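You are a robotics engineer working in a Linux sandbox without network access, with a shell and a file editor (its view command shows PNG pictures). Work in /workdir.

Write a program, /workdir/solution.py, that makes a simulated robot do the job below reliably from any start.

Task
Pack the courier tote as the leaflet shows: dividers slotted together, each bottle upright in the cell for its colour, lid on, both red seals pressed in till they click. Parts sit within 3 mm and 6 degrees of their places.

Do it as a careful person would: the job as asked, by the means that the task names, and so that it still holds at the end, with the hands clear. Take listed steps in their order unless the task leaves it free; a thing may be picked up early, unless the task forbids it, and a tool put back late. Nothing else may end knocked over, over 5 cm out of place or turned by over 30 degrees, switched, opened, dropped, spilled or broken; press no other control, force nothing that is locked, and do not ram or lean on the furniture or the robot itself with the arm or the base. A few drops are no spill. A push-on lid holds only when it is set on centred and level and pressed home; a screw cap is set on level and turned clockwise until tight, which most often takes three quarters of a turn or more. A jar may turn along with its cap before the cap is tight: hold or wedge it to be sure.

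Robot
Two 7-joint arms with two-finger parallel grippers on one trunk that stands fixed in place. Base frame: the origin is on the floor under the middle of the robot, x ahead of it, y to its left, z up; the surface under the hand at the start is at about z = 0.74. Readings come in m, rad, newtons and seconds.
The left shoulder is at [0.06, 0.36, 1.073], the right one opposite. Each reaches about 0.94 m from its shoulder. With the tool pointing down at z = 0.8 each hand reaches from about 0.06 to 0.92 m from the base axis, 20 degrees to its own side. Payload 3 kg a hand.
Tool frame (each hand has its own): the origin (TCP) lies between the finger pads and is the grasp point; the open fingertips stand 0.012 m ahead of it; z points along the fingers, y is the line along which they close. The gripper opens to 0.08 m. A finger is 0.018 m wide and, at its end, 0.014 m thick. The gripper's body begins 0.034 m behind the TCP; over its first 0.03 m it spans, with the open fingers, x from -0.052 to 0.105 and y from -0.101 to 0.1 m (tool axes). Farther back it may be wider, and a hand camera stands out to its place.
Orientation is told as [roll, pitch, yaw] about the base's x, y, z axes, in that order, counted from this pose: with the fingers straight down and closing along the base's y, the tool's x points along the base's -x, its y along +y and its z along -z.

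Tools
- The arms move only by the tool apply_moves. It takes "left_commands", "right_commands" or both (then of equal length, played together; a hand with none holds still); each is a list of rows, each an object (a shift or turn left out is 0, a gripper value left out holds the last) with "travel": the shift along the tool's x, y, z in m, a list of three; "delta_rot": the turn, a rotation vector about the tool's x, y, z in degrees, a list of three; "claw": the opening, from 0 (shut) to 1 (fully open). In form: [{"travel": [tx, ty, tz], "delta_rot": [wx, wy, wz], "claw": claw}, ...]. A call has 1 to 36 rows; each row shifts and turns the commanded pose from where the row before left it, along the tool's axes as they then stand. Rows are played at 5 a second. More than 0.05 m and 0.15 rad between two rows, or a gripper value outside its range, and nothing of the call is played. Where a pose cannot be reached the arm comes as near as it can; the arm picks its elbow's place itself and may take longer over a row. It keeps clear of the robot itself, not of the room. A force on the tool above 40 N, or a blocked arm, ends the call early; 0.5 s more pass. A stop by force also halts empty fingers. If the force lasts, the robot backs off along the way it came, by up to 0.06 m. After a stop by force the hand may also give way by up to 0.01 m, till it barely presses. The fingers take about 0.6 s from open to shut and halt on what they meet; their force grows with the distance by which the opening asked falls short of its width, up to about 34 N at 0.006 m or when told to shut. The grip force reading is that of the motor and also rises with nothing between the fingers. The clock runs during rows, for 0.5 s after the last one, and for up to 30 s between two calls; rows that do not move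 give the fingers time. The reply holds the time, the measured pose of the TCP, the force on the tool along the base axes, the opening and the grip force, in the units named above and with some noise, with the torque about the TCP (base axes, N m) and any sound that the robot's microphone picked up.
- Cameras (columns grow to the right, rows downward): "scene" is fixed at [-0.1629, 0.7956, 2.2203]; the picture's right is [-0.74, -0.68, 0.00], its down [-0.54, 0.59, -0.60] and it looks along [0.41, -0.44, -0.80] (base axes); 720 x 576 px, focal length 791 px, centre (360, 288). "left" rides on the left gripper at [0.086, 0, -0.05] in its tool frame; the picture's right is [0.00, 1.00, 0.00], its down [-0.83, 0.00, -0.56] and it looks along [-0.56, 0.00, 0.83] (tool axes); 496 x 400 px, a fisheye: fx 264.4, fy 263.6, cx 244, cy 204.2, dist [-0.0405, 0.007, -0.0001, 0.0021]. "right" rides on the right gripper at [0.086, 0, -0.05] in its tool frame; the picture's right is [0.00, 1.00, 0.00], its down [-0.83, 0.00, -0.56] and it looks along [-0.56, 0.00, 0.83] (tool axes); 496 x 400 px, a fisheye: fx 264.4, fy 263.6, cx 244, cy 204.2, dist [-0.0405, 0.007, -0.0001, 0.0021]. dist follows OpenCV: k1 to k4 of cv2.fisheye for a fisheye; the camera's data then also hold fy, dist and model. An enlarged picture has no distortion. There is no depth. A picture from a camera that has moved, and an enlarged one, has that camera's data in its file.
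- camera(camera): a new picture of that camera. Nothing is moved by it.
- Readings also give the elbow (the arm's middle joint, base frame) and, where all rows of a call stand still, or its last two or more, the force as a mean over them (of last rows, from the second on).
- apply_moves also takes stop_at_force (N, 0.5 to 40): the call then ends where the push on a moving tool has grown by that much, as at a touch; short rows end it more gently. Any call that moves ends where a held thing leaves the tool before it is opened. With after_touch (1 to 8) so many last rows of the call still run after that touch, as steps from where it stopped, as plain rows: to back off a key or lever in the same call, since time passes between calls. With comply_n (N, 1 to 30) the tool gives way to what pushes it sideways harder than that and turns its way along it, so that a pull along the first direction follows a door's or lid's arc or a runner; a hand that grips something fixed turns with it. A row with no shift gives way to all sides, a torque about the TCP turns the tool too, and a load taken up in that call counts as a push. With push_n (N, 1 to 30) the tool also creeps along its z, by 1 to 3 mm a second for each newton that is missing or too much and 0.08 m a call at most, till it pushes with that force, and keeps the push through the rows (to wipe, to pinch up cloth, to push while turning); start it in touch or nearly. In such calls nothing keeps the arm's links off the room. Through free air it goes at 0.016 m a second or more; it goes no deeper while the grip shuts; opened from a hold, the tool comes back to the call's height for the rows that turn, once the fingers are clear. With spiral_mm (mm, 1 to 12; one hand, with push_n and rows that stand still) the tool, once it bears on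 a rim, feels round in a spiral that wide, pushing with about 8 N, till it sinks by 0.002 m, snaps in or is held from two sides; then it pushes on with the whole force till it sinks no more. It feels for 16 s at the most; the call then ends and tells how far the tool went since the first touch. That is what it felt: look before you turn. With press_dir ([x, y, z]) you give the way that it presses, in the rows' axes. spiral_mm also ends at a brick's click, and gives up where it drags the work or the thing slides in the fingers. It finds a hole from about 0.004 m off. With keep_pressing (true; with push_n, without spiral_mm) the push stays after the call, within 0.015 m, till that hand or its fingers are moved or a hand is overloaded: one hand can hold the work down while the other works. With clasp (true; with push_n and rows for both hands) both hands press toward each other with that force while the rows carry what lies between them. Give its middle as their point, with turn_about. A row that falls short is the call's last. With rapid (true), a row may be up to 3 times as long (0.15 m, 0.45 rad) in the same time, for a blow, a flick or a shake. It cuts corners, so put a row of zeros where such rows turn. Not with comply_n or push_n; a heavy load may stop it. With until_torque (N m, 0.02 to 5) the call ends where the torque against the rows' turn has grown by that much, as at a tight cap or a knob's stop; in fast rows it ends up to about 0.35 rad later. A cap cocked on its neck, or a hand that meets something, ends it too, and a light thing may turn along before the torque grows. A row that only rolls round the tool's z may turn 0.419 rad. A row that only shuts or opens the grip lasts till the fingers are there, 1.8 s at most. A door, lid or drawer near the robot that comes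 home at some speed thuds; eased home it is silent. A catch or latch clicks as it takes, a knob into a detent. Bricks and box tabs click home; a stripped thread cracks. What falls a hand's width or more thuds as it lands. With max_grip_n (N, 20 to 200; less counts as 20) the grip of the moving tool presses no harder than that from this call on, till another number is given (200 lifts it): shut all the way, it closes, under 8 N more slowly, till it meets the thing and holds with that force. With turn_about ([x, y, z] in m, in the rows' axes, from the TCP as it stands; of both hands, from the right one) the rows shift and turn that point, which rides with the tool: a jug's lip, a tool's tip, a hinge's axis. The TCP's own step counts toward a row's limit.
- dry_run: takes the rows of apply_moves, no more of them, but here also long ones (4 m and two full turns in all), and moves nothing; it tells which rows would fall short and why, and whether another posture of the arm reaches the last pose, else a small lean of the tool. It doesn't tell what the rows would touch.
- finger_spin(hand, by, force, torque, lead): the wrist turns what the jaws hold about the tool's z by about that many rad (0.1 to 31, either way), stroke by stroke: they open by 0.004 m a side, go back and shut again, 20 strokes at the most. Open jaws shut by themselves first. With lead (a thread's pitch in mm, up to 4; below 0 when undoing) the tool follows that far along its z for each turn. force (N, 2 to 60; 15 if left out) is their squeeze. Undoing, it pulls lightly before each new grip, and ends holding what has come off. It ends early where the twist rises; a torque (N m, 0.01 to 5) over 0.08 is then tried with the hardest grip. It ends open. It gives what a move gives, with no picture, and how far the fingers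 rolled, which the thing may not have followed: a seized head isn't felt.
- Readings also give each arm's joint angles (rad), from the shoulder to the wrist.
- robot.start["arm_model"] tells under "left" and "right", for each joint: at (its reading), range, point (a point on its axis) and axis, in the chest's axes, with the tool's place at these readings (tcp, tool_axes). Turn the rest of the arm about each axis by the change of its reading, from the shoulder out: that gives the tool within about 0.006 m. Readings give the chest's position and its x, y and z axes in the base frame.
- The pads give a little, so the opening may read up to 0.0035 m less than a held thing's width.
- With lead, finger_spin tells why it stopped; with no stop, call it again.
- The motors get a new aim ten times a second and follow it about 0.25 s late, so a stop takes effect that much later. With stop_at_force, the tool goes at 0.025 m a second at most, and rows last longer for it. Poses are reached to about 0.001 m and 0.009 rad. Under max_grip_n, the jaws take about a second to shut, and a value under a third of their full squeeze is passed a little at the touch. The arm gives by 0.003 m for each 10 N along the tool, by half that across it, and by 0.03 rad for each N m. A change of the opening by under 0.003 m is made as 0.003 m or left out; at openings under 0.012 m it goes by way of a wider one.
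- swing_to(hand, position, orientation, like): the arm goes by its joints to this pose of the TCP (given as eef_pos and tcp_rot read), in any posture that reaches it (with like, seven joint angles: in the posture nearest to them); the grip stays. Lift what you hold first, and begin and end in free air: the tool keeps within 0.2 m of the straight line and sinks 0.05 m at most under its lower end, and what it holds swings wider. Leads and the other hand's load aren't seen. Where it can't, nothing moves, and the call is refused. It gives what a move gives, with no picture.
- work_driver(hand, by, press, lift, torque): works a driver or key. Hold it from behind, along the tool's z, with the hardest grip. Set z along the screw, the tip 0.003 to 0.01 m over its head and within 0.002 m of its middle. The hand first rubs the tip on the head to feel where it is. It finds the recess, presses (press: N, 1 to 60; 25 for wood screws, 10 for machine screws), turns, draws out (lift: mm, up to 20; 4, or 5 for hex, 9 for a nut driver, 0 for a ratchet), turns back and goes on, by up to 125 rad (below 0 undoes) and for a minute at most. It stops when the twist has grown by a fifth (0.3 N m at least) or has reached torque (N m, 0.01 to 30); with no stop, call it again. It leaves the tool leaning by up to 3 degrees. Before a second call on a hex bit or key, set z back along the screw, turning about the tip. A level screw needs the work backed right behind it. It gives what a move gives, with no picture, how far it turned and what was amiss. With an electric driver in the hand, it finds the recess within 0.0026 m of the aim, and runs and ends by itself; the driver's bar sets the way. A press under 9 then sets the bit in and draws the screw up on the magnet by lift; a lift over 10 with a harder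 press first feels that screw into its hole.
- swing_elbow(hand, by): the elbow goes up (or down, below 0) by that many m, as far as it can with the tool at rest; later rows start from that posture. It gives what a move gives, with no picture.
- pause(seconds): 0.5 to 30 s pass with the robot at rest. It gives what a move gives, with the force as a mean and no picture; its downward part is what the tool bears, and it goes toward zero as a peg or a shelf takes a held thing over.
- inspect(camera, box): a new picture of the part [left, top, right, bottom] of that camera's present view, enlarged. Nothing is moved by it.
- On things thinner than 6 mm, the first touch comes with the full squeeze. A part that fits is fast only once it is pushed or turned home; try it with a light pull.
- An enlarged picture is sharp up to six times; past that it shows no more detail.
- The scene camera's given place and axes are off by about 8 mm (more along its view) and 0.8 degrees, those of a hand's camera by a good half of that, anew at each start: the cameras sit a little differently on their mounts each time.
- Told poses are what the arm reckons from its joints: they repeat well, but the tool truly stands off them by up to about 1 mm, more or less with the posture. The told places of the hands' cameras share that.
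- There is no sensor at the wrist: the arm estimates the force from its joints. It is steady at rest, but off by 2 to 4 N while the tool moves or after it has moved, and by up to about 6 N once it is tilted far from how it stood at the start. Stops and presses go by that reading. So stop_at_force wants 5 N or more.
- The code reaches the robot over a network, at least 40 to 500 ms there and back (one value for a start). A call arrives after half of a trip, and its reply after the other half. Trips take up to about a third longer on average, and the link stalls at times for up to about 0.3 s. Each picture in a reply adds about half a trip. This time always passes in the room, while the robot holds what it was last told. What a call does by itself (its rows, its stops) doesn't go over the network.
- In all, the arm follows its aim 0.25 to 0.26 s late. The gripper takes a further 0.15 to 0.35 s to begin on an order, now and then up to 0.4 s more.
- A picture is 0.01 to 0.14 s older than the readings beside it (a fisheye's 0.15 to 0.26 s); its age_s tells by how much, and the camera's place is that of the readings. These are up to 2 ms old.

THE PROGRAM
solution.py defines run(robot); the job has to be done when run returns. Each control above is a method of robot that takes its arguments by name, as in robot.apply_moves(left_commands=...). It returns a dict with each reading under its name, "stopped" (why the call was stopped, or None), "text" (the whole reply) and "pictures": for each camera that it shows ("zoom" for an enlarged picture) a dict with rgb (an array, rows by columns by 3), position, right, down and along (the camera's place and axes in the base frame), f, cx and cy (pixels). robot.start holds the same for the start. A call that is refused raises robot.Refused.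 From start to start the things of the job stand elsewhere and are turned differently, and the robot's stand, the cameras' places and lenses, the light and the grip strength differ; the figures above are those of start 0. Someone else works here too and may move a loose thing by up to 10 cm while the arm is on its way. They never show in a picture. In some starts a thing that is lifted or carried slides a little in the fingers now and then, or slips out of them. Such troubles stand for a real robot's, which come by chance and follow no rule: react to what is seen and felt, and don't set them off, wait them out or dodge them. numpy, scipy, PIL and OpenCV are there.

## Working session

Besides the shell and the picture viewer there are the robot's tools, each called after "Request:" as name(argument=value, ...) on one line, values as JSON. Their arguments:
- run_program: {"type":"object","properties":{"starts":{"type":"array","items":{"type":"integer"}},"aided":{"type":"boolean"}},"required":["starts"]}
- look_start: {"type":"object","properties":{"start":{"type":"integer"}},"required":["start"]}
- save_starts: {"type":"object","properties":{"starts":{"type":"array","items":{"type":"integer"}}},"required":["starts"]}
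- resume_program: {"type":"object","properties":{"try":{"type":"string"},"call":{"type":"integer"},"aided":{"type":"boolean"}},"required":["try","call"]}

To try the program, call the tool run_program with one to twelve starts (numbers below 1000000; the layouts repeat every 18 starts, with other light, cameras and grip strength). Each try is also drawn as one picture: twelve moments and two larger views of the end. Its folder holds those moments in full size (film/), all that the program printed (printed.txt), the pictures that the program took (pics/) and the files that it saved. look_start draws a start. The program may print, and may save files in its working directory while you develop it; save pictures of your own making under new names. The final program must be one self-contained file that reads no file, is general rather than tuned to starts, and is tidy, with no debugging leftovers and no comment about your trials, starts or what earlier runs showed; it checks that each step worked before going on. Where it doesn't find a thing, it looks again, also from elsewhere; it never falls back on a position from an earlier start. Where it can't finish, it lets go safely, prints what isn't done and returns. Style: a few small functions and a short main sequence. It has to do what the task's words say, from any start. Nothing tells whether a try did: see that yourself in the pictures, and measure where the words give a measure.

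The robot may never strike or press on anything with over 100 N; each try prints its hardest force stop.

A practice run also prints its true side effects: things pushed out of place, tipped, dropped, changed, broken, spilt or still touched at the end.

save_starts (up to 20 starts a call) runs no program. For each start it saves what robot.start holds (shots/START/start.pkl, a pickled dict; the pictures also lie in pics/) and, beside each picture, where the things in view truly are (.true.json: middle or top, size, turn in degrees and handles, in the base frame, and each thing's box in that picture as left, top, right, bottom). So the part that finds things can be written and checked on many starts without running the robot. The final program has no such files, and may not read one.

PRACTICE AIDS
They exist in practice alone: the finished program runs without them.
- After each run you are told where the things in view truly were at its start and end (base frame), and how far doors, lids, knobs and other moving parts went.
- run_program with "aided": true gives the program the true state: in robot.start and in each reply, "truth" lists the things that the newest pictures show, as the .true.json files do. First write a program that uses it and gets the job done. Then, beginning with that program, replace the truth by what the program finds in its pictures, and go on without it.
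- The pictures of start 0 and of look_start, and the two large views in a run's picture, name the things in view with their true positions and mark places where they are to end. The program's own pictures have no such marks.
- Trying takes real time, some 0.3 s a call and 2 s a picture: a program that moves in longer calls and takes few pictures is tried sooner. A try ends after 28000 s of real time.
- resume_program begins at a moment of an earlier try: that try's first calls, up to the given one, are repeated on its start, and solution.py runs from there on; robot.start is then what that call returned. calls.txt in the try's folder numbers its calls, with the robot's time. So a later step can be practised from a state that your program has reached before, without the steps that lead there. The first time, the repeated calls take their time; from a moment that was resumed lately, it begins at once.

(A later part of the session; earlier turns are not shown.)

```bash
cd /workdir; cat src/e_steps.py
```

```text
# ------------------------------------------------------------------ picking and placing

def measure(thing, views, sure=SURE):
    """Finds the thing again in close views; returns the motion from where it was thought to be."""
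    again = fit(replace(thing, spread=ON_TABLE), views, 8 * MM)
    note('measure', thing, again)
    if (min(match_edges(view, again, 3 * MM)[1] for view in views) < sure
            or np.linalg.norm(again.middle - thing.middle) > 0.03):
        raise Trouble(f"the {thing.shape.name} is not where it was")
    change = again.pose @ np.linalg.inv(thing.pose)
    thing.pose = again.pose
    return change


def examine(arm, thing, like):
    """A close view of the whole thing, with the hand held much like that."""
    corners = thing.corners()
    top = np.r_[thing.middle[:2], thing.top]
    height = max(0.15 + 0.3 * np.ptp(corners, axis=0).max(), arm.cruise - 0.02 - top[2])
    pose = arm.viewpoint(top, like.yaw, height, like.pitch)
    if pose is None:
        raise Trouble(f"the {arm.name} camera can't get close enough")
    if arm.wound_up():
        arm.park()
    arm.travel(pose)
    return arm.look(corners)


def choose(bench, things, holds, goals, enough=12 * MM, obstacles=None):
    """The best plan for any of those things that its arm can follow."""
    options = [plan for thing in things for plan in plans(bench, thing, holds, goals, enough, obstacles)]
    for plan in sorted(options, key=lambda plan: -plan.score)[:8]:
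        start, goal = plan.pose(plan.start), plan.pose(plan.goal)
        note('plan', plan, start, goal)
        if plan.arm.can_follow(plan.arm.route(plan.arm.pose(), start) + plan.arm.route(start, goal)):
            bench.plan = plan
            return plan
    return None


def arrange(bench, things, holds, goals, enough=12 * MM, lifts=None):
    """A plan for one of the things; if there is no fair one, one of them is first set down at a better place."""
    if not things:
        raise Trouble("the part is not to be seen")
    plan = choose(bench, [thing for thing in things if thing.spread is not ASKEW], holds, goals, enough)
    for thing in things:
        if plan is None or plan.score < 0.5:
            places = (frame(at, yaw) @ thing.shape.rest for at in bench.free_places()[:12]
                      for yaw in range(0, 360 if thing.shape.symmetry else 1, 45))
            good = islice((place for place in places if any(
                plan.score > 2.5 for plan in plans(bench, replace(thing, pose=place), holds, goals, enough))), 12)
            aside = choose(bench, [thing], lifts or holds, [pose for place in good for pose in standing(thing, place)])
            if aside:
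                pick(bench, aside)
                set_down(bench, aside)
                plan = choose(bench, [thing], holds, goals, enough)
    if plan is None and lifts and not pull_tote(bench, things[0]) and things[0].shape.symmetry:
        shove(bench, things[0])
    if plan is None:
        raise Trouble(f"no hand can bring the {things[0].shape.name} to its place")
    return plan


def pull_tote(bench, thing):
    """Draws the tote away from a thing that lies close by it; tells whether there was any use in that."""
    ground = apply(bench.tote.pose, mm(*product(np.linspace(-101, 101, 21), np.linspace(-51, 51, 11), [0])))
    shifts = [apply(frame(yaw=yaw), mm(length, 0, 0)) for length in range(40, 130, 20) for yaw in range(0, 360, 10)]
    free = [shift for shift in shifts if all(bench.room_at(ground + share * shift, bench.tote).min() > 0.01 * share
                                             for share in (0.25, 0.5, 0.75, 1))]
    shift = max(free, key=lambda shift: min(gaps(thing, ground + shift).min(), 0.07), default=np.zeros(3))
    if bench.in_tote(thing) or gaps(thing, ground).min() > min(0.05, gaps(thing, ground + shift).min() - 0.02):
        return False
    at, opening = (mm(0, 0, RIM + 17), 26 * MM) if bench.packed(LID) else (mm(0, 49.75, RIM - 1), 14 * MM)
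    arm, _ = bench.arm_over(bench.tote.at + mm(0, 0, RIM))
    pose = min((arm.unwound(Pose(apply(side, at), heading(side[:3, 0]))) for side in alike(bench.tote.pose, 180)),
               key=arm.strain)
    arm.travel(pose.up(0.06))
    arm.grip(opening)
    if not arm.feel(pose):
        arm.grip(0)
        arm.feel(replace(arm.pose(), at=pose.at + shift), force=20)
        note('pulled', shift, arm.pose().at - pose.at, arm.opening(), arm.read('wrist_force'))
        arm.grip(opening)
    return True


def shove(bench, thing):
    """Pushes a lying thing with the shut fingers toward where there is more room to take hold of it."""
    middle, radius = np.r_[thing.middle[:2], TABLE], thing.shape.rest[2, 3]
    ways = [apply(frame(yaw=yaw), [1, 0, 0]) for yaw in range(0, 360, 15)]
    rooms = [bench.room_at(middle + np.outer([0.05, 0.1], way), thing) for way in ways]
    for way, room in sorted(zip(ways, rooms), key=lambda pair: -pair[1].sum()):
        line = middle - np.outer(np.arange(0, 0.1, 2 * MM), way)
        behind = np.linalg.inv(thing.pose) @ frame(line[np.argmax(gaps(thing, line) > 0.02)], heading(way))
        holds = [Hold(behind @ pinching(radius / MM / 2, yaw, pitch), 0, 0, 0, abs(pitch) / 30)
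                 for yaw in range(0, 360, 30) for pitch in (-25, -12, 0, 12, 25, 40)]
        plan = room.min() > radius and choose(bench, [thing], holds, [frame(0.1 * way) @ thing.pose])
        if plan:
            sweep(plan)
            return


def sweep(plan):
    """Leads the shut fingers from the plan's start to its goal."""
    plan.arm.travel(plan.pose(plan.start).up(0.12))
    plan.arm.grip(0)
    if not plan.arm.feel(plan.pose(plan.start)):
        plan.arm.feel(plan.pose(plan.goal))
    note('shoved', plan.arm.pose().at - plan.pose(plan.goal).at, plan.arm.read('wrist_force'))


def grasp(bench, plan, guide=None):
    """Takes hold of the planned thing, which may be found by a guide that it stands in."""
    arm, hold, thing = plan.arm, plan.hold, plan.thing
    sure = 0.3 if thing.spread is ASKEW else SURE       # what lies askew is partly hidden by what it leans on
    views = [examine(arm, guide or thing, plan.pose(plan.start))]
    plan.start = measure(guide or thing, views, sure) @ plan.start
    arm.move(plan.pose(plan.start).up(0.07), opening=hold.width + hold.spare)
    approach(plan, 28)
    if not guide:
        plan.start = measure(thing, views + [arm.look(thing.corners())], sure) @ plan.start
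    plan.guide = guide
    close_on(bench, plan)


def approach(plan, *heights):
    for height in heights:
        if plan.arm.feel(plan.pose(plan.start).up(height * MM), step=(10 if height > 20 else 5) * MM):
            raise Trouble(f"the hand met something on its way to the {plan.thing.shape.name}")


def close_on(bench, plan):
    arm, hold, thing = plan.arm, plan.hold, plan.thing
    approach(plan, 8, 0)
    arm.grip(0)
    if not plan.holds():
        arm.grip(hold.width + hold.spare)
        raise Trouble(f"the fingers missed the {thing.shape.name}")
    off = np.linalg.inv(plan.start @ hold.tool) @ arm.tool()    # the pads centre the thing along their y
    plan.hold = replace(hold, tool=hold.tool @ frame(off[:3, 3] * [1, 0, 1], pitch=np.degrees(off[0, 2])))
    bench.loose.remove(thing)
    bench.held = plan
    note('gripped', plan)


def take_up(plan):
    arm = plan.arm
    if arm.feel(arm.pose().up(18 * MM), force=15) or arm.move(arm.pose().at_least(arm.cruise)):
        raise Trouble(f"the {plan.thing.shape.name} is caught")


def pick(bench, plan, guide=None):
    grasp(bench, plan, guide)
    take_up(plan)


def bring(plan, height, into=None):
    """Carries what is held over its place, and looks again at what it is to go into."""
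    arm = plan.arm
    arm.travel(plan.pose(plan.goal).up(height))
    if into:
        view = arm.look(into.corners())
        view.hide(arm.tool() @ np.linalg.inv(plan.hold.tool), plan.thing.shape.pieces)
        plan.goal = measure(into, [view]) @ plan.goal
    note('brought', plan)


def lower(plan, stages):
    """Goes down in stages (mm over the goal), setting the hand right at each; returns how high it ended."""
    arm, goal = plan.arm, plan.pose(plan.goal)
    for height in stages:
        if not plan.holds():
            raise Trouble("the part slipped out of the fingers")
        if arm.feel(goal.up(height * MM), step=(5 if height > 2 else 1.5) * MM):
            break
    note('lowered', arm, goal)
    return arm.pose().at[2] - goal.at[2]


def let_go(bench, plan):
    arm = plan.arm
    arm.grip(plan.hold.width + plan.hold.slack)
    plan.thing.pose, plan.thing.spread, bench.held = plan.goal, ON_TABLE, None
    bench.loose.append(plan.thing)
    if arm.feel(arm.pose().up(22 * MM)):
        raise Trouble("the hand caught on something")


def set_down(bench, plan, into=None):
    bring(plan, 0.125 if into else 0.05, into)
    lower(plan, (25, 4, -1))
    let_go(bench, plan)


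def put_back(bench):
    """Returns what a hand still holds to where it was taken from."""
    plan = bench.held
    if plan and plan.holds():
        plan.goal = plan.start
        set_down(bench, plan, plan.guide)
    bench.held = None


def put_aside(bench):
    """Sets what a hand still holds on a free part of the table."""
    for at in bench.free_places()[:1] if bench.held else ():
        bench.held.start[:2, 3], bench.held.guide = at[:2], None
        put_back(bench)


def touch(bench, top, over=5 * MM):
    """Sets the shut fingers lightly on a point; returns the arm, and how much higher they came to rest."""
    arm, goal = bench.arm_over(top + mm(0, 0, 12))
    arm.travel(goal.up(over + 0.04))
    arm.grip(0)
    if not arm.feel(goal.up(over)):
        arm.feel(goal.up(-5 * MM), 8, 1.5 * MM)
    note('pressed', arm, goal)
    return arm, arm.pose().at[2] - goal.at[2]


def push(arm, force):
    """Presses on with that force; tells whether something clicked."""
    arm.play([{}] * 4, push_n=force)
    note('pushed', force, arm.pose().at, arm.read('wrist_force'))
    return any(sound in arm.reading["text"] for sound in ("snap", "click"))


# ------------------------------------------------------------------ bringing back a fallen divider

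def sight(bench, shape, at, reach):
    """Looks at a place from several sides; returns the divider that most likely lies within reach of it."""
    arm, _ = bench.arm_over(at)
    square, clues = at + max(1.1 * shape.half, 0.8 * reach) * np.array(list(product((-1, 1), (-1, 1), [0]))), []
    for turn, pitch in ((100, 0), (35, 25), (-35, -10), (-100, 0)):
        height = max(0.16 + reach, arm.cruise + 0.03 - at[2])
        pose = arm.viewpoint(at, arm.middle_yaw(at) + turn * arm.side, height, pitch)
        if pose:
            arm.travel(pose)
            clues.append(Evidence(arm.look(square), bench.others()))
    if not clues:
        raise Trouble(f"the {shape.name} is out of reach")
    divider = likeliest(shape, clues, at, reach)
    note('sight', divider, at, reach)
    return divider


def find_divider(bench, shape, places):
    """Searches around each place, and follows up what may be the divider until it is in the middle of close views."""
    for at, reach in product(places, (0.06, 0.13)):
        for _ in range(3):
            divider = sight(bench, shape, at, reach)
            centred = reach < 0.1 and np.linalg.norm(divider.middle - at) < 0.025
            if centred and divider.seen > 0.13:
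                return settled(divider)
            if centred or divider.seen < 0.09:
                break
            at, reach = divider.middle, 0.06
    raise Trouble(f"the {shape.name} is not to be seen")


def settled(divider):
    """Sets a divider found nearly flat on the table, rack or tote, or nearly upright low down, exactly so."""
    middle, top = divider.middle, apply(divider.pose, mm(0, 0, DIVIDER_HEIGHT))
    level = min(TABLE + mm(0, RACK_HEIGHT, RIM) + 1.5 * MM, key=lambda z: abs(z - middle[2]))
    if np.abs(divider.corners()[:, 2] - level).max() < 8.5 * MM:
        flat = frame([*middle[:2], level], divider.yaw, roll=90 * np.sign(divider.pose[2, 1]))
        return Thing(divider.shape, flat @ CENTRED)
    if divider.pose[2, 2] > 0.995 and divider.at[2] < TABLE + 0.02:
        return Thing(divider.shape, frame([*top[:2], TABLE + 3 * MM], divider.yaw))
    return divider


def seize(bench, plan):
    """Picks a thing up from where it is known to be, with no further look."""
    plan.arm.travel(plan.pose(plan.start).up(0.07))
    plan.arm.grip(plan.hold.width + plan.hold.spare)
    approach(plan, 28)
    close_on(bench, plan)
    take_up(plan)


def turn_up(bench, divider):
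    """Sets the divider on a free part of the table: upright, else on end, else flat; tells whether a hand could."""
    spots = [at for at in bench.free_places() if bench.room_at(at[None]) > divider.shape.half + 0.02][:4]
    exact = divider.spread is not ASKEW
    faces, edges = face_holds(divider), edge_holds(divider, 1 if exact else -4)
    for holds, rests in ((faces, [frame(mm(0, 0, DIVIDER_HEIGHT / 2))]),
                         (faces + edges * exact, [frame((0, 0, divider.shape.half), pitch=p) for p in (90, -90)]),
                         (edges, [frame(mm(0, 0, 2 if exact else 7), roll=roll) for roll in (90, -90)])):
        goals = [frame(at, yaw) @ rest @ CENTRED for at in spots for yaw in range(0, 360, 45) for rest in rests]
        plan = choose(bench, [divider], holds, goals)
        if plan:
            seize(bench, plan)
            bring(plan, 0.05)
            lower(plan, (25, 6, 2, -6))
            let_go(bench, plan)
            divider.at[2] += TABLE - divider.corners()[:, 2].min()
            return True
    return False


def pushing_holds(divider, face, way):
    """The shut fingers behind the divider's hindmost points, each time just over one of the known tops."""
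    local = apply(np.linalg.inv(way), face)
    back = local[:, 0].min()
    return [Hold(np.linalg.inv(divider.pose) @ way @ frame((back - 0.022, y, 0)) @ pinching(top + 1.2, yaw, pitch),
                 0, 0, 0, 40 * abs(y) + abs(pitch) / 30 + top / 100)
            for x, y, z in local if x < back + 12 * MM and abs(y) < 0.02 for top in TOPS if 1 < z / MM - top < 30
            for yaw in range(0, 360, 90) for pitch in (-15, 0, 15, 30)]


def slide_out(bench, divider):
    """Pushes the divider along one of its edges to where it has more room; tells whether it could."""
    face = apply(divider.pose, list(product(np.linspace(-1, 1, 7) * divider.shape.half, [0], mm(0, 15, 30, 45, 60))))
    ways = [frame([*divider.middle[:2], TABLE], heading(sign * divider.pose[:3, axis]))
            for axis in (0, 2) for sign in (1, -1)]

    def merit(way, length):
        end = face + length * way[:3, 0]
        return min(bench.room_at(end, divider).min(), 0.04) - 0.05 * (length + np.hypot(*end.mean(0)[:2] - (0.55, 0)))

    for way, length in sorted(product(ways, mm(*range(40, 240, 20))), key=lambda option: -merit(*option)):
        swept = [column for other in bench.others(divider) for column in columns(other, -length * way[:3, 0])]
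        if any(((face[:, 2] < top - 5 * MM) & (outside(sides, face) < -4 * MM)).any() for top, sides in swept):
            continue
        plan = choose(bench, [divider], pushing_holds(divider, face, way), [divider.pose], 6 * MM,
                      swept + list(columns(divider)))
        if plan:
            plan.goal = divider.pose = frame((length + 0.01) * way[:3, 0]) @ plan.start
            sweep(plan)
            return True
    return False


def retrieve(bench, shape, seat, goals):
    """Finds a divider that has gone astray and takes it by its top; returns the plan, or None if it is in its seat."""
    bench.left.cruise = bench.right.cruise = max(CRUISE, TABLE + 0.11 + 2 * shape.half)
    way, divider = np.linspace(bench.trail[-1], apply(seat, mm(0, 0, DIVIDER_HEIGHT)), 3), None
    for _ in range(10):
        if divider is None:
            divider = find_divider(bench, shape, [bench.trail[0], *way[[2, 0, 1]]])
            bench.loose.append(divider)
        bench.trail.insert(0, divider.middle)
        local = np.linalg.inv(seat) @ divider.pose
        if min(local[2, 2], abs(local[0, 0])) > 0.99 and (np.abs(local[:3, 3]) < mm(6, 6, 20)).all():
            return None
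        plan = divider.pose[2, 2] > 0.9999 and choose(bench, [divider], DIVIDER_HOLDS, goals)
        if plan:
            seize(bench, plan)
            return plan
        if not turn_up(bench, divider):
            if not slide_out(bench, divider):
                pull_tote(bench, divider)
                break
            bench.trail.insert(0, divider.middle)
            bench.loose.remove(divider)
            divider = None
    raise Trouble(f"no hand can take the {shape.name} as it lies")


# ------------------------------------------------------------------ the job

def unrack(bench, slot, goals):
    """Takes the divider out of that slot; returns the plan."""
    if not bench.of(RACK):
        raise Trouble("the rack is not to be seen")
    rack = bench.of(RACK)[0]
    home = racked(rack, slot)
    divider = min(bench.of(home.shape), key=lambda thing: np.linalg.norm(thing.at - home.at))
    divider.pose, bench.trail = home.pose, [home.middle]
    plan = choose(bench, [divider], DIVIDER_HOLDS, goals)
    if plan is None:
        raise Trouble("no hand can bring the divider to the tote")
    bench.slots.remove(slot)
    pick(bench, plan, rack)
    return plan


def pack_divider(bench, slot, x):
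    shape, yaw, short = (LONG_DIVIDER, 0, 8) if slot == RACK_SLOTS[0] else (SHORT_DIVIDER, 90, 17)
    seat = frame(mm(x, 0, FLOOR), yaw)
    goals = alike(bench.tote.pose @ seat @ frame(mm(0, 0, short)), 180)
    plan = unrack(bench, slot, goals) if slot in bench.slots else retrieve(bench, shape, bench.tote.pose @ seat, goals)
    bench.left.cruise = bench.right.cruise = CRUISE
    if plan:
        bring(plan, 0.125, bench.tote)
        if lower(plan, (102 - short, 82 - short, 67 - short, 6, 0)) > 6 * MM:
            raise Trouble("the divider did not go in")
        let_go(bench, plan)
    if abs(touch(bench, apply(bench.tote.pose @ seat, mm(0, 0, DIVIDER_HEIGHT)), 22 * MM)[1]) > 2.5 * MM:
        raise Trouble("the divider does not sit at its height")
    bench.pack(shape, seat)


def stand_up(bench, bottles):
    """Sets one of those bottles upright on a free part of the table."""
    goals = [pose for at in bench.free_places()[:8] for pose in alike(frame(at), 30)]
    if any(bottle.shape in BOTTLES.values() for bottle in bottles):
        plan = arrange(bench, bottles, BOTTLE_HOLDS, goals, 4 * MM)
    else:
        plan = arrange(bench, bottles, FALLEN_HOLDS, goals, lifts=FALLEN_LIFTS)
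    pick(bench, plan)
    set_down(bench, plan)
    plan.thing.shape = BOTTLES[plan.thing.shape.colour]


def off_centre(bench, bottle, seat):
    """The shift that would bring a bottle in the tote to its seat."""
    arm, pose = bench.arm_over(bench.tote.at + mm(0, 0, RIM))
    view = examine(arm, bench.tote, pose)
    cap = Thing(CAPS[bottle.shape.colour], measure(bench.tote, [view]) @ bottle.pose)
    measure(cap, [view], 0.75)
    bottle.pose = cap.pose
    note('off_centre', np.round(1000 * ((bench.tote.pose @ seat)[:3, 3] - bottle.at), 1))
    return (bench.tote.pose @ seat)[:3, 3] - bottle.at


def rock(bench, bottle, seat, shift):
    """Tips a bottle against the corner that it stands too near for the fingers, so that its foot slides off it."""
    arm, _ = bench.arm_over(bench.tote.at + mm(0, 0, RIM))
    way = bench.tote.pose[:3, :2] @ np.sign(seat[:2, 3]) / np.sqrt(2)
    at = bottle.at + mm(0, 0, BOTTLE_HEIGHT - 1) - 23 * MM * way
    pose = min((arm.unwound(Pose(at, heading(way) + turn)) for turn in (0, 180)), key=arm.strain)
    arm.travel(pose.up(0.04))
    arm.grip(0)
    if not arm.feel(pose):
        arm.feel(replace(pose, at=at + min(13 * MM + shift @ way, 10 * MM) * way + mm(0, 0, 6)), step=1.5 * MM)
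        note('rocked', 1000 * (arm.pose().at - at), arm.read('wrist_force'))
        arm.feel(pose.up(10 * MM), step=1.5 * MM)


def centre(bench, bottle, seat):
    """Shifts a bottle to the middle of its cell."""
    for tolerance in mm(2, 2, 2, 2.4, 2.4, 2.7):
        shift = off_centre(bench, bottle, seat)
        if np.linalg.norm(shift) < tolerance:
            return
        plan = choose(bench, [bottle], CELL_HOLDS, alike(frame(shift) @ bottle.pose, 0), 4 * MM)
        if plan:
            grasp(bench, plan, bench.tote)
            plan.goal[:3, 3] = plan.start[:3, 3] + shift
            plan.arm.feel(plan.arm.pose().up(22 * MM), force=15)
            lower(plan, (22, 12, 3, -3))
            let_go(bench, plan)
        else:
            rock(bench, bottle, seat, shift)
    raise Trouble(f"the {bottle.shape.name} does not stay in the middle of its cell")


def next_cell(bench):
    """The first empty cell; but one whose bottle lies hemmed in waits until the others are out of the way."""
    empty = [(colour, seat) for colour, seat in CELLS if not any(part.pose is seat for part in bench.seats)]
    for colour, seat in empty:
        lifts = (plan for bottle in bench.of(FALLEN[colour])
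                 for plan in plans(bench, bottle, FALLEN_LIFTS, [bottle.pose]))
        if bench.of(BOTTLES[colour]) or any(plan.score > 3.5 for plan in lifts):
            return colour, seat
    return empty[0]


def pack_bottle(bench):
    for bottle in bench.of(*BOTTLES.values(), *FALLEN.values()):
        if bottle.top > TABLE + (RIM - 2) * MM:
            stand_up(bench, [bottle])
    colour, seat = next_cell(bench)
    note('cell', colour, seat[:2, 3])
    if not bench.of(BOTTLES[colour]):
        stand_up(bench, bench.of(FALLEN[colour]))
    bottle = next(filter(bench.in_tote, bench.of(BOTTLES[colour])), None)
    if bottle is None or np.linalg.norm(off_centre(bench, bottle, seat)) > 0.02:
        things, holds = ([bottle], CELL_HOLDS) if bottle else (bench.of(BOTTLES[colour]), BOTTLE_HOLDS)
        plan = arrange(bench, things, holds, alike(bench.tote.pose @ seat, 0), 4 * MM)
        pick(bench, plan, bottle and bench.tote)
        bring(plan, 0.115, bench.tote)
        if lower(plan, (100, 65, 26, 12, 3, -3)) > 12 * MM:
            raise Trouble("the bottle did not go in")
        let_go(bench, plan)
        bottle = plan.thing
    centre(bench, bottle, seat)
    bench.pack(bottle.shape, seat)


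def check_cells(bench):
    """Looks at each packed bottle once more, and packs it anew if it has been shifted since."""
    for part in [part for part in bench.seats if part.shape in BOTTLES.values()]:
        bottle = replace(part, pose=bench.tote.pose @ part.pose)
        if np.linalg.norm(off_centre(bench, bottle, part.pose)) > 2 * MM:
            bench.seats.remove(part)
            bench.loose.append(bottle)
            pack_bottle(bench)
    while len(bench.packed(*BOTTLES.values())) < len(CELLS):
        pack_bottle(bench)


def close_lid(bench):
    seat = frame(mm(0, 0, RIM - LID_LIP))
    plan = arrange(bench, bench.of(LID), LID_HOLDS, alike(bench.tote.pose @ seat, 180))
    plan.goal = measure(bench.tote, [examine(plan.arm, bench.tote, plan.pose(plan.goal))]) @ plan.goal
    pick(bench, plan)
    bring(plan, 0.05)
    if not -2 * MM < lower(plan, (25, 10, 3, -4)) < 14 * MM:
        raise Trouble("the lid did not come to lie on the tote")
    let_go(bench, plan)
    handle = apply(plan.goal, mm(0, 0, HANDLE_TOP))
    arm, _ = touch(bench, handle, 10 * MM)
    push(arm, 15)
    if abs(arm.pose().at[2] - 12 * MM - handle[2]) > 2 * MM:
        raise Trouble("the lid is not seated")
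    bench.pack(LID, seat)


def find_lid(bench, arm, yaw):
    """Measures the closed tote by its lid; returns the view and the motion from where it was thought to be."""
    lid = bench.packed(LID)[0]
    view = examine(arm, lid, Pose(lid.at, yaw))
    change = measure(lid, [view])
    bench.tote.pose = change @ bench.tote.pose
    return view, change


def allow_for_slide(plan):
    """Looks at the seal in the hand, and shifts its goal if it has slid across its pin."""
    arm, held = plan.arm, plan.arm.tool() @ np.linalg.inv(plan.hold.tool)
    tries = [Thing(replace(SEAL, colour="glossy red"), frame(mm(0, 0, -sunk)) @ held, spread=UNTURNED)
             for sunk in (0, 3, 6, 9)]
    view = arm.look(tries[1].corners(), 10 * MM)
    seal = max((fit(guess, [view], 4 * MM) for guess in tries), key=lambda thing: thing.seen)
    ahead = apply(frame(yaw=arm.pose().yaw), [1, 0, 0])
    slide = (seal.at - held[:3, 3]) @ ahead
    note('slide', np.round(slide * 1000, 1), np.round((seal.at - held[:3, 3]) * 1000, 1), seal.seen)
    if seal.seen < 0.8:
        raise Trouble("the seal has turned in the fingers")
    if abs(slide) > 2.2 * MM:
        plan.goal = frame(-slide * ahead) @ plan.goal


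def find_hole(plan):
    """Lowers the seal's pin into its hole; where it meets the rim, tries again a little to each side."""
    aim = plan.goal
    for x, y in ((0, 0), (1.2, 0), (-1.2, 0), (0, 1.2), (0, -1.2)):
        plan.goal = frame(mm(x, y, 0)) @ aim
        if lower(plan, (26, 15, 0)) < 6 * MM:
            return
    raise Trouble("the seal did not go in")


def lay_down(bench, seals):
    """Tilts a seal that stands on its head so far that it topples onto its side."""
    goals = [frame(at + mm(0, 0, 11), yaw, 120) for at in bench.free_places()[:8] for yaw in range(0, 360, 45)]
    plan = arrange(bench, seals, UPENDED_LIFTS[:1], goals, lifts=UPENDED_LIFTS)
    pick(bench, plan)
    set_down(bench, plan)


def insert_seal(bench, seat):
    if bench.of(UPENDED):
        lay_down(bench, bench.of(UPENDED))
        bench.survey(0)
    goals = alike(bench.tote.pose @ seat @ frame(mm(0, 0, 8)), 0)
    plan = arrange(bench, bench.of(SEAL), SEAL_HOLDS, goals, 6 * MM, SEAL_LIFTS)
    arm = plan.arm
    plan.goal = find_lid(bench, arm, plan.pose(plan.goal).yaw)[1] @ plan.goal
    pick(bench, plan)
    bring(plan, 0.04)
    allow_for_slide(plan)
    find_hole(plan)
    let_go(bench, plan)


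def press_seal(bench, x):
    seat = frame(mm(x, 0, RIM - LID_LIP + LID_TOP + 8))
    for inserted in (False, True):
        arm, pose = bench.arm_over(bench.tote.at + mm(0, 0, RIM))
        view, _ = find_lid(bench, arm, pose.yaw)
        head = apply(bench.tote.pose @ seat, mm(0, 0, 8))
        if view.sample(view.mask("glossy red"), head[None, None]) > 0.5:
            break
        if inserted:
            raise Trouble("the seal is not in its hole")
        insert_seal(bench, seat)
    arm, height = touch(bench, head, 14 * MM)
    if height < -3 * MM or not any(push(arm, force) for force in (22, 26, 30)):
        raise Trouble("the seal did not click")
    bench.pack(SEAL, seat)


def steps():
    """The leaflet's steps in their order, each as its name, its function and its arguments."""
    for slot, x in zip(RACK_SLOTS, (0, -PITCH, 0, PITCH)):
        yield "divider", pack_divider, (slot, x)
    for _ in CELLS:
        yield "bottle", pack_bottle, ()
    yield "check of the cells", check_cells, ()
    yield "lid", close_lid, ()
    for x in (HOLE_X, -HOLE_X):
        yield "seal", press_seal, (x,)


def persist(bench, step, arguments, troubles):
    """Does a step; after each mishap the hands are freed and the table is surveyed anew, from another side."""
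    for yaw in (0, 0, 30, -30, 15, -15) * 2:
        try:
            if not bench.surveyed:
                put_back(bench)
                bench.survey(yaw)
                note('stock', [(t.shape.name, np.round(t.middle, 3).tolist(), round(float(t.seen), 2)) for t in bench.loose])
            note('step', step.__name__, arguments)
            step(bench, *arguments)
            return True
        except troubles as trouble:
            print(f"Starting this step over: {trouble}.")
            note('NOTE', trouble)
            note('trouble', bench)
            bench.note_failure()
    return False


def run(robot):
    bench, todo = Bench(robot), list(steps())
    troubles = (Trouble, robot.Refused, ValueError)     # the last is raised by a fit to a picture that shows too little
    while todo and persist(bench, *todo[0][1:], troubles):
        todo.pop(0)
    for finish in (lambda: put_back(bench), lambda: put_aside(bench), bench.left.park, bench.right.park):
        with suppress(*troubles):
            finish()
    print("Not done: " + ", ".join(name for name, *_ in todo) if todo else "The tote is packed and sealed.")
```

```bash
cd /workdir; cat src/d_bench.py
```

```text
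# ------------------------------------------------------------------ what stands where

SURVEY = {"right": [(0.52, -0.3), (0.78, -0.3), (0.52, -0.02)], "left": [(0.52, 0.3), (0.78, 0.34), (0.76, 0.06)]}
AROUND_TOTE = mm((0, 70, 0), (140, 0, 0), (0, -70, 0), (-140, 0, 0))
OVER_TOTE = mm(*product(range(-130, 131, 5), range(-70, 71, 5), range(RIM - 2, 160, 5)))
MAP_STEP = 4 * MM
MAP_X, MAP_Y = np.meshgrid(*[np.arange(low, high, MAP_STEP) for low, high in WORK_AREA])


@lru_cache
def hand_points(opening):
    """Points on the hand's skin (tool frame), and the margin that each stands for."""
    points, margins = [], []
    for k, piece in enumerate(hand_pieces(opening)):
        low, high, step = piece.min(0), piece.max(0), (4 if k < 6 else 9) * MM
        cloud = np.array(list(product(*[np.linspace(a, b, int((b - a) / step) + 2) for a, b in zip(low, high)])))
        points.append(cloud[(np.isclose(cloud, low) | np.isclose(cloud, high)).any(1)])
        margins.append(np.full(len(points[-1]), 0 if k < 6 else 3 * MM))
    return np.vstack(points), np.concatenate(margins)


def columns(thing, sweep=0):
    """Each solid piece of the thing, swept by that shift, as its top and the half-planes that bound its plan."""
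    for piece in thing.shape.solid or thing.shape.pieces:
        points = apply(thing.pose, piece)
        yield points[:, 2].max(), ConvexHull(np.vstack([points, points + sweep])[:, :2]).equations


def outside(sides, points):
    return (points[:, :2] @ sides[:, :2].T + sides[:, 2]).max(1)


def gaps(thing, points):
    """How far those points lie outside the thing's plan."""
    return np.min([outside(sides, points) for _, sides in columns(thing)], axis=0)


def racked(rack, slot):
    shape = LONG_DIVIDER if slot == RACK_SLOTS[0] else SHORT_DIVIDER
    return Thing(shape, rack.pose @ frame(mm(slot, 0, RACK_FLOOR), 90))


class Bench:
    """What is known about the table and the parts on it."""

    def __init__(self, robot):
        self.left, self.right = self.arms = Arm(robot, "left"), Arm(robot, "right")
        self.left.other, self.right.other = self.right, self.left
        self.tote, self.loose = None, []
        self.slots = set(RACK_SLOTS)    # those whose divider has not been touched
        self.trail = []             # where the divider in work has been, the latest first
        self.seats = []             # the packed parts, posed in the tote's frame
        self.plan = None            # the plan that was chosen last
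        self.held = None            # the plan for the part that is in a hand
        self.failures = []          # the arms and poses at which plans went wrong
        self.calibrated = self.surveyed = False
        self.back, self.room = np.full(len(MAP_Y), WORK_AREA[0][1]), None

    def of(self, *shapes):
        return [thing for thing in self.loose if thing.shape in shapes]

    def packed(self, *shapes):
        return [replace(part, pose=self.tote.pose @ part.pose) for part in self.seats
                if part.shape in shapes or not shapes]

    def others(self, thing=None):
        return [other for other in self.loose + self.packed() + [self.tote] if other is not thing]

    def pack(self, shape, seat):
        self.seats.append(Thing(shape, seat))
        at = self.packed()[-1].at
        self.loose = [thing for thing in self.loose if np.linalg.norm(thing.at - at) > 0.02]

    def note_failure(self):
        plan, self.plan, self.surveyed = self.plan, None, False
        if plan and (plan is not self.held or plan.holds()):
            self.failures.append((plan.arm, plan.pose(plan.goal if plan is self.held else plan.start)))
        elif plan:
            self.trail.insert(0, np.r_[plan.arm.pose().at[:2], TABLE + 0.04])

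    def failures_at(self, arm, pose):
        changes = [pose.numbers() - where.numbers() for who, where in self.failures if who is arm]
        return sum(np.linalg.norm(change[:3]) < 0.02 and np.linalg.norm(change[3:]) < 20 for change in changes)

    def arm_over(self, at):
        """The arm that is best placed to work straight down on that point, and its pose there."""
        options = [(arm, Pose(at, arm.middle_yaw(at) + 45 * arm.side)) for arm in self.arms]
        return min(options, key=lambda o: max(o[0].stretch(o[1]), 0.66) + 0.02 * o[0].parked)

    def survey(self, yaw):
        views, zooms = self.overview(yaw)
        self.find_tote(views)
        if not self.calibrated:
            self.calibrate(views)
        self.take_stock(views)
        self.map_table(views)
        haunts = [(shape, lift) for lift in (0, RIM - LID_LIP + LID_TOP, RACK_HEIGHT) for shape in (SEAL, UPENDED)]
        self.search([[zoom] for zoom in zooms], 2, haunts, sure=0.7)
        self.surveyed = True

    def overview(self, yaw):
        """Views from over each part of the table, and enlarged ones of whatever might be a seal."""
        views, zooms, spotted = [], [], []
        for arm in self.arms[::-1]:
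            poses = [arm.viewpoint(np.array([x, y, TABLE]), yaw * arm.side, 0.4, 10) for x, y in SURVEY[arm.name]]
            if self.seats:
                poses.append(arm.viewpoint(self.tote.at, yaw * arm.side, 0.36, 0, 26))
                poses += [arm.viewpoint(at, heading(self.tote.at - at) + yaw, 0.3, 15, 5)
                          for at in apply(self.tote.pose, AROUND_TOTE) if at[1] * arm.side > 0]
            for pose in filter(None, poses):
                arm.travel(pose)
                if arm.opening() < 0.07:
                    arm.grip(0.08)
                views.append(arm.look())
                zooms += [arm.look([spot], 35 * MM) for spot in self.red_spots(views[-1], spotted)]
        return views, zooms

    @staticmethod
    def red_spots(view, spotted):
        """The view's red patches, each only as long as it hasn't been enlarged from two sides."""
        for spot in spots(view, SEAL):
            if np.linalg.norm(view.local(spot)) < 0.6 and sum(np.linalg.norm(spot - s) < 0.03 for s in spotted) < 2:
                spotted.append(spot)
                yield spot

    def find_tote(self, views):
        """Finds the tote, by its lid once that is on; its x axis points to the left at first and keeps its sense."""
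        if not self.calibrated:
            found = [tote for view in views for tote in detect([view], TOTE, spread=(0.03, 0.03, 0.01, 0, 0, 0.3))]
        elif self.packed(LID):
            found = detect(views, LID, lift=RIM - LID_LIP)
        else:
            found = detect(views, TOTE) + [fit(replace(self.tote), views)]
        best = max(found, key=lambda thing: thing.seen, default=None)
        if best is None or best.seen < SURE:
            raise Trouble("the tote is not to be seen")
        former = self.tote.yaw if self.calibrated else 90
        self.tote = Thing(TOTE, frame([*best.at[:2], TABLE], former + wrap(2 * (best.yaw - former)) / 2))

    def calibrate(self, views):
        """Finds, by the tote, how each camera sits on its hand."""
        top = self.tote.at + mm(0, 0, RIM)
        for arm in self.arms[::-1]:
            arm.mount, close = np.zeros(6), []
            for turn, height, pitch in ((100, 0.23, 0), (35, 0.3, 15), (-35, 0.2, 0), (-100, 0.25, 0), (0, 0.22, -20)):
                pose = arm.viewpoint(top, arm.middle_yaw(top) + turn * arm.side, height, pitch)
                if pose:
                    arm.travel(pose)
                    close.append(arm.look(self.tote.corners()))
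            fit(self.tote, close, calibrate=True)
            fit(self.tote, close + [view for view in views if view.arm is arm], 4 * MM, calibrate=True)
            if min(match_edges(view, self.tote, 1.5 * MM)[1] for view in close) < SURE:
                raise Trouble("the views of the tote do not agree")
        self.calibrated = True

    def search(self, groups, count, level, askew=(), sure=SURE):
        """Lists the loose parts of a kind that there are so many of, from groups of views that are read together.

        Both level and askew tell how such a part may rest, as a shape and a height (mm), the likeliest first.
        """
        known, found = [thing for thing in self.packed() + self.loose if thing.shape.name == level[0][0].name], []
        for haunts, spread in ((level, ON_TABLE), (askew, ASKEW)):
            for shape, lift in haunts:
                if len(found) + len(known) < count:
                    found += [thing for views in groups for thing in detect(views, shape, count, lift, spread)
                              if thing.seen > sure and self.possible(thing, found + known)]
                    found = distinct(found, 0.03)
        self.loose += found[:count - len(known)]

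    def possible(self, thing, others):
        """Whether the thing is none of those others, nor a picture on a leaflet, nor inside the rack."""
        middle = thing.middle
        return (all(gaps(thing, other.middle[None])[0] > 8 * MM for other in others)
                and all(gaps(rack, middle[None])[0] > 0 or middle[2] > TABLE + 0.02 for rack in self.of(RACK))
                and middle[0] < np.interp(middle[1], MAP_Y[:, 0], self.back) + 0.02)

    def in_tote(self, thing):
        return (np.abs(apply(np.linalg.inv(self.tote.pose), thing.middle)[:2]) < mm(101, 51)).all()

    def take_stock(self, views):
        """Lists the larger parts that are still to be packed, also those that have fallen somewhere."""
        self.loose = []
        self.search([views], 1, [(RACK, 0)])
        self.loose += [racked(rack, slot) for rack in self.of(RACK) for slot in self.slots]
        self.search([views], 1, [(LID, 0)], [(LID, lift) for lift in (10, 95, 50)])
        for colour, bottle in BOTTLES.items():
            space, packed = apply(self.tote.pose, OVER_TOTE), self.packed(bottle)
            if self.seats and len(packed) < 2:
                self.loose += tumbled(views, colour, space[gaps(packed[0], space) > -4 * MM] if packed else space)
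            self.search([views], 2, [(bottle, 0), (FALLEN[colour], 0), (CAPS[colour], 0)],
                        [(FALLEN[colour], 15), (FALLEN[colour], 40), (bottle, 25)])
            for thing in self.of(bottle, CAPS[colour]):
                raised = thing.shape is bottle and fit(replace(thing, spread=UNTURNED), views, 6 * MM)
                if raised and raised.at[2] > TABLE + 7 * MM:
                    thing.pose = raised.pose
                else:
                    thing.shape, thing.at[2] = bottle, TABLE + FLOOR * MM * self.in_tote(thing)

    def map_table(self, views):
        """Maps the leaflets' foot line, and the distance to anything unknown."""
        table = np.dstack([MAP_X, MAP_Y, np.full(MAP_X.shape, TABLE)])
        known = np.uint8(np.any([view.sample(view.mask("wood"), table) > 0.9 for view in views], axis=0))
        for thing in self.loose + [self.tote]:
            cells = (thing.corners()[:, :2] - [MAP_X[0, 0], MAP_Y[0, 0]]) / MAP_STEP
            plan = cv2.fillConvexPoly(np.zeros_like(known), cv2.convexHull(np.int32(cells)), 1)
            known |= cv2.dilate(plan, np.ones((5, 5)))
        hidden = cv2.blur(np.float32(known == 0), (26, 1), anchor=(0, 0)) > 0.9
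        self.back = minimum_filter1d(np.where(hidden & (MAP_X > 0.7), MAP_X, WORK_AREA[0][1]).min(1), 9)
        self.room = cv2.distanceTransform(known, cv2.DIST_L2, 3) * MAP_STEP

    def room_at(self, points, without=None):
        """How far those points of the table are from anything that stands on it."""
        cells = (points[:, :2] - [MAP_X[0, 0], MAP_Y[0, 0]]) / MAP_STEP
        return np.min([map_coordinates(self.room, cells.T[::-1], order=0)]
                      + [gaps(thing, points) for thing in self.loose + [self.tote] if thing is not without], axis=0)

    def free_places(self):
        """Places on the table with nothing around them, the roomiest first."""
        x, y = MAP_X[::12, ::12].ravel(), MAP_Y[::12, ::12].ravel()
        room = self.room_at(np.c_[x, y])
        rating = np.minimum(room, 0.15) - 0.25 * np.hypot(x - 0.55, y)
        return [np.array([x[k], y[k], TABLE]) for k in np.argsort(-rating) if room[k] > 0.06 and x[k] > 0.38]

    def clearance(self, arm, pose, hand, obstacles):
        """How far the hand at that pose, and on its way down to it, stays from everything."""
        points = np.vstack([apply(pose.tool(), hand[0]), arm.wrist(pose)])
        margins = np.r_[hand[1], [57 * MM] * 4]
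        heights = points[:, 2] - margins
        if heights.min() < TABLE + 0.9 * MM:
            return -1.0
        leaning = np.interp(points[:, 1], MAP_Y[:, 0], self.back) + 0.6 * (heights - TABLE)
        least = (leaning - points[:, 0] - margins).min()
        for top, sides in obstacles:
            low = heights < top + 0.9 * MM
            if low.any():
                least = min(least, (outside(sides, points[low]) - margins[low]).min())
        return least


# ------------------------------------------------------------------ choosing a grasp

@dataclass(eq=False)
class Hold:
    """A way to hold a part: the tool in the part's frame, and the openings that go with it."""
    tool: np.ndarray
    width: float
    spare: float                # added to the width on the way to the part
    slack: float                # added to it to let go
    cost: float = 0.0


@dataclass
class Plan:
    arm: Arm
    thing: Thing
    hold: Hold
    start: np.ndarray           # the part's pose, or one that looks the same
    goal: np.ndarray
    score: float
    guide: Thing = None         # what the part stands in, and is found by

    def pose(self, part):
        return self.arm.unwound(Pose.of(part @ self.hold.tool))

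    def holds(self):
        return 0.6 * self.hold.width - MM < self.arm.opening() < self.hold.width + 4 * MM


def alike(pose, symmetry):
    return [pose @ frame(yaw=yaw) for yaw in range(0, 360, symmetry or 15)]


def standing(thing, pose):
    """The poses in which the thing would rest just as in that one."""
    return alike(pose, thing.shape.symmetry) if abs(pose[2, 2]) > 0.9 else [pose]


def best_pose(bench, arm, hold, parts, hand, obstacles, enough):
    """Of those poses of a part, the one at which the arm has most room and ease, with its score."""
    rated = []
    for part in (part for part in parts if (part @ hold.tool)[2, 2] < -0.45):
        pose = arm.unwound(Pose.of(part @ hold.tool))
        if arm.reaches(pose) and arm.reaches(pose.at_least(arm.cruise)):
            room = bench.clearance(arm, pose, hand, obstacles)
            cost = arm.strain(pose) + bench.failures_at(arm, pose) ** 2
            if room > 0.15 * enough:
                rated.append((2 * np.sqrt(min(room / enough, 1.0)) + 10 * min(room, 0.02) - cost, part))
    return max(rated, key=lambda pair: pair[0], default=None)


def plans(bench, thing, holds, goals, enough=12 * MM, obstacles=None):
    """The ways to bring the thing to one of the goals, best first."""
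    obstacles = obstacles or [column for other in bench.others(thing) for column in columns(other)]
    starts = standing(thing, thing.pose)
    if thing.shape in FALLEN.values() and thing.spread is ASKEW:
        starts = [thing.pose @ frame(yaw=roll) for roll in (0, 10, -10, 20, -20)]
    found = []
    for hold in holds:
        hands = hand_points(hold.width + hold.spare), hand_points(hold.width + hold.slack)
        for arm in bench.arms:
            start = best_pose(bench, arm, hold, starts, hands[0], obstacles, max(enough, hold.spare - 2 * MM))
            goal = start and best_pose(bench, arm, hold, goals, hands[1], obstacles, enough)
            if goal:
                score = start[0] + goal[0] - hold.cost - 0.3 * arm.parked
                found.append(Plan(arm, thing, hold, start[1], goal[1], score))
    return sorted(found, key=lambda plan: -plan.score)


def holding(at, yaw=0.0, pitch=0.0, shift=(0, 0, 0)):
    """The tool in a part's frame, turned about that point and then shifted along its own axes (mm)."""
    return Pose(mm(*at), yaw, pitch).tool() @ frame(mm(*shift))


def pinching(height, yaw, pitch):
    """The tool with its pads over a part's middle and their lowest corner that high (mm)."""
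    half = 9 * (np.cos(np.radians(pitch)) + abs(np.sin(np.radians(pitch))))
    return holding((0, 0, height + half), yaw, pitch, (0, 0, -3))


DIVIDER_HOLDS = [Hold(holding((0, 0, DIVIDER_HEIGHT - 3)), 3 * MM, 18 * MM, 12 * MM)]
BOTTLE_HOLDS = [Hold(holding((0, 0, BOTTLE_HEIGHT - 6), 0, pitch, (off, 0, -8)), 22 * MM, 14 * MM, 2 * MM,
                     abs(pitch) / 20 + abs(off) / 15) for pitch in (0, -10, 10, -18, 20) for off in (0, -5, 5)]
CELL_HOLDS = [replace(hold, spare=4 * MM) for hold in BOTTLE_HOLDS] + [
    Hold(holding((0, 0, BOTTLE_HEIGHT - 6), yaw, 0, (off, 0, -8)), 22 * MM, 4 * MM, 2 * MM, 0.8)
    for yaw in (0, 3, 6, 9, 12) for off in (-7, 7)]
FALLEN_HOLDS = [Hold(np.linalg.inv(FALLEN["pink"].rest) @ holding((-36, 0, 19), 180, pitch, (0, 0, -3)), 22 * MM,
                     spare * MM, 10 * MM, abs(pitch - 45) / 20 - spare / 30)
                for pitch in (35, 45, 55) for spare in (6, 14)]
FALLEN_LIFTS = [Hold(np.linalg.inv(FALLEN["pink"].rest) @ holding((middle, 0, 19), yaw + skew, pitch, (0, 0, -back)),
                     (width + abs(skew) / 2.5) * MM, spare * MM, 8 * MM,
                     (abs(pitch) + abs(skew) - spare + 4 * back - 12) / 30)
                for middle, width, back in ((0, 38, 3), (25, 38, 3), (-35, 22, 3), (-37, 22, 8)) for yaw in (0, 180)
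                for pitch in (-20, 0, 20, 40) for skew, spare in ((0, 5), (0, 14), (-22, 6), (22, 6))]
LID_HOLDS = [Hold(pinching(LID_TOP + 2, yaw, pitch), width * MM, 10 * MM, 10 * MM, abs(pitch) / 25 + yaw / 200)
             for yaw, width in ((0, 14), (90, 70)) for pitch in (-12, -6, 0, 4, 8, 12, 18, 23, 27, 32)]
SEAL_HOLDS = [Hold(np.linalg.inv(SEAL.rest) @ pinching(1.5, 180, pitch), 16 * MM, 12 * MM, 10 * MM,
                   abs(pitch - 42) / 15) for pitch in (36, 42)]
UPENDED_LIFTS = [Hold(np.linalg.inv(UPENDED.rest) @ pinching(2.5, 0, pitch), 16 * MM, 12 * MM, 10 * MM)
                 for pitch in (42, 20, 0, -18)]
SEAL_LIFTS = [Hold(np.linalg.inv(SEAL.rest) @ frame(mm(middle, 0, 0)) @ pinching(1.5, yaw + skew, pitch),
                   width * MM, 12 * MM, 10 * MM, abs(pitch) / 30 + abs(skew) / 30 + middle / 10)
              for yaws, middle, width, skews in (((0, 180), 0, 16, (0, -15, 15)), ((0, 180), 0, 22, (-30, 30, -45, 45)),
                                                 ((90, 270), 10, 36, (0, -15, 15)))
              for yaw in yaws for skew in skews for pitch in (-18, -9, 0, 15, 30, 42)]



def face_holds(divider):
    """Holds of a divider by its faces, at its top or at a corner, opened the wider the more it leans."""
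    corner, spare = divider.shape.half / MM - 8, (18 + 40 * abs(divider.pose[2, 1])) * MM
    grips = [(corner, z, pitch + more) for z, pitch in ((DIVIDER_HEIGHT - 8, 45), (8, 135))
             for more in (-45, -15, 0, 15)] + [(0, DIVIDER_HEIGHT - 3, 0)]
    return [Hold(frame(yaw=end) @ holding((x, 0, z), 0, pitch) @ frame(yaw=side), 3 * MM, spare, 14 * MM, x / 200)
            for x, z, pitch in grips for end in (0, 180) for side in (0, 180) if spare < 45 * MM]


def edge_holds(divider, height):
    """Holds of a lying divider by its long edges, between the slits, down to that height (mm) over its underside."""
    up = np.sign(divider.pose[2, 1])
    under = frame(mm(0, -1.5 * up, DIVIDER_HEIGHT / 2), roll=-90 * up)
    return [Hold(under @ frame(mm(x, 0, 0)) @ pinching(height, yaw, pitch), DIVIDER_HEIGHT * MM, 16 * MM, 14 * MM,
                 abs(x) / 100 + abs(pitch) / 90)
            for x in (-75, -25, 25, 75) for yaw in (0, 180) for pitch in (-15, 0, 20, 35, 45, 55)
            if abs(x) * MM < divider.shape.half and abs(divider.pose[2, 1]) > 0.8]
```

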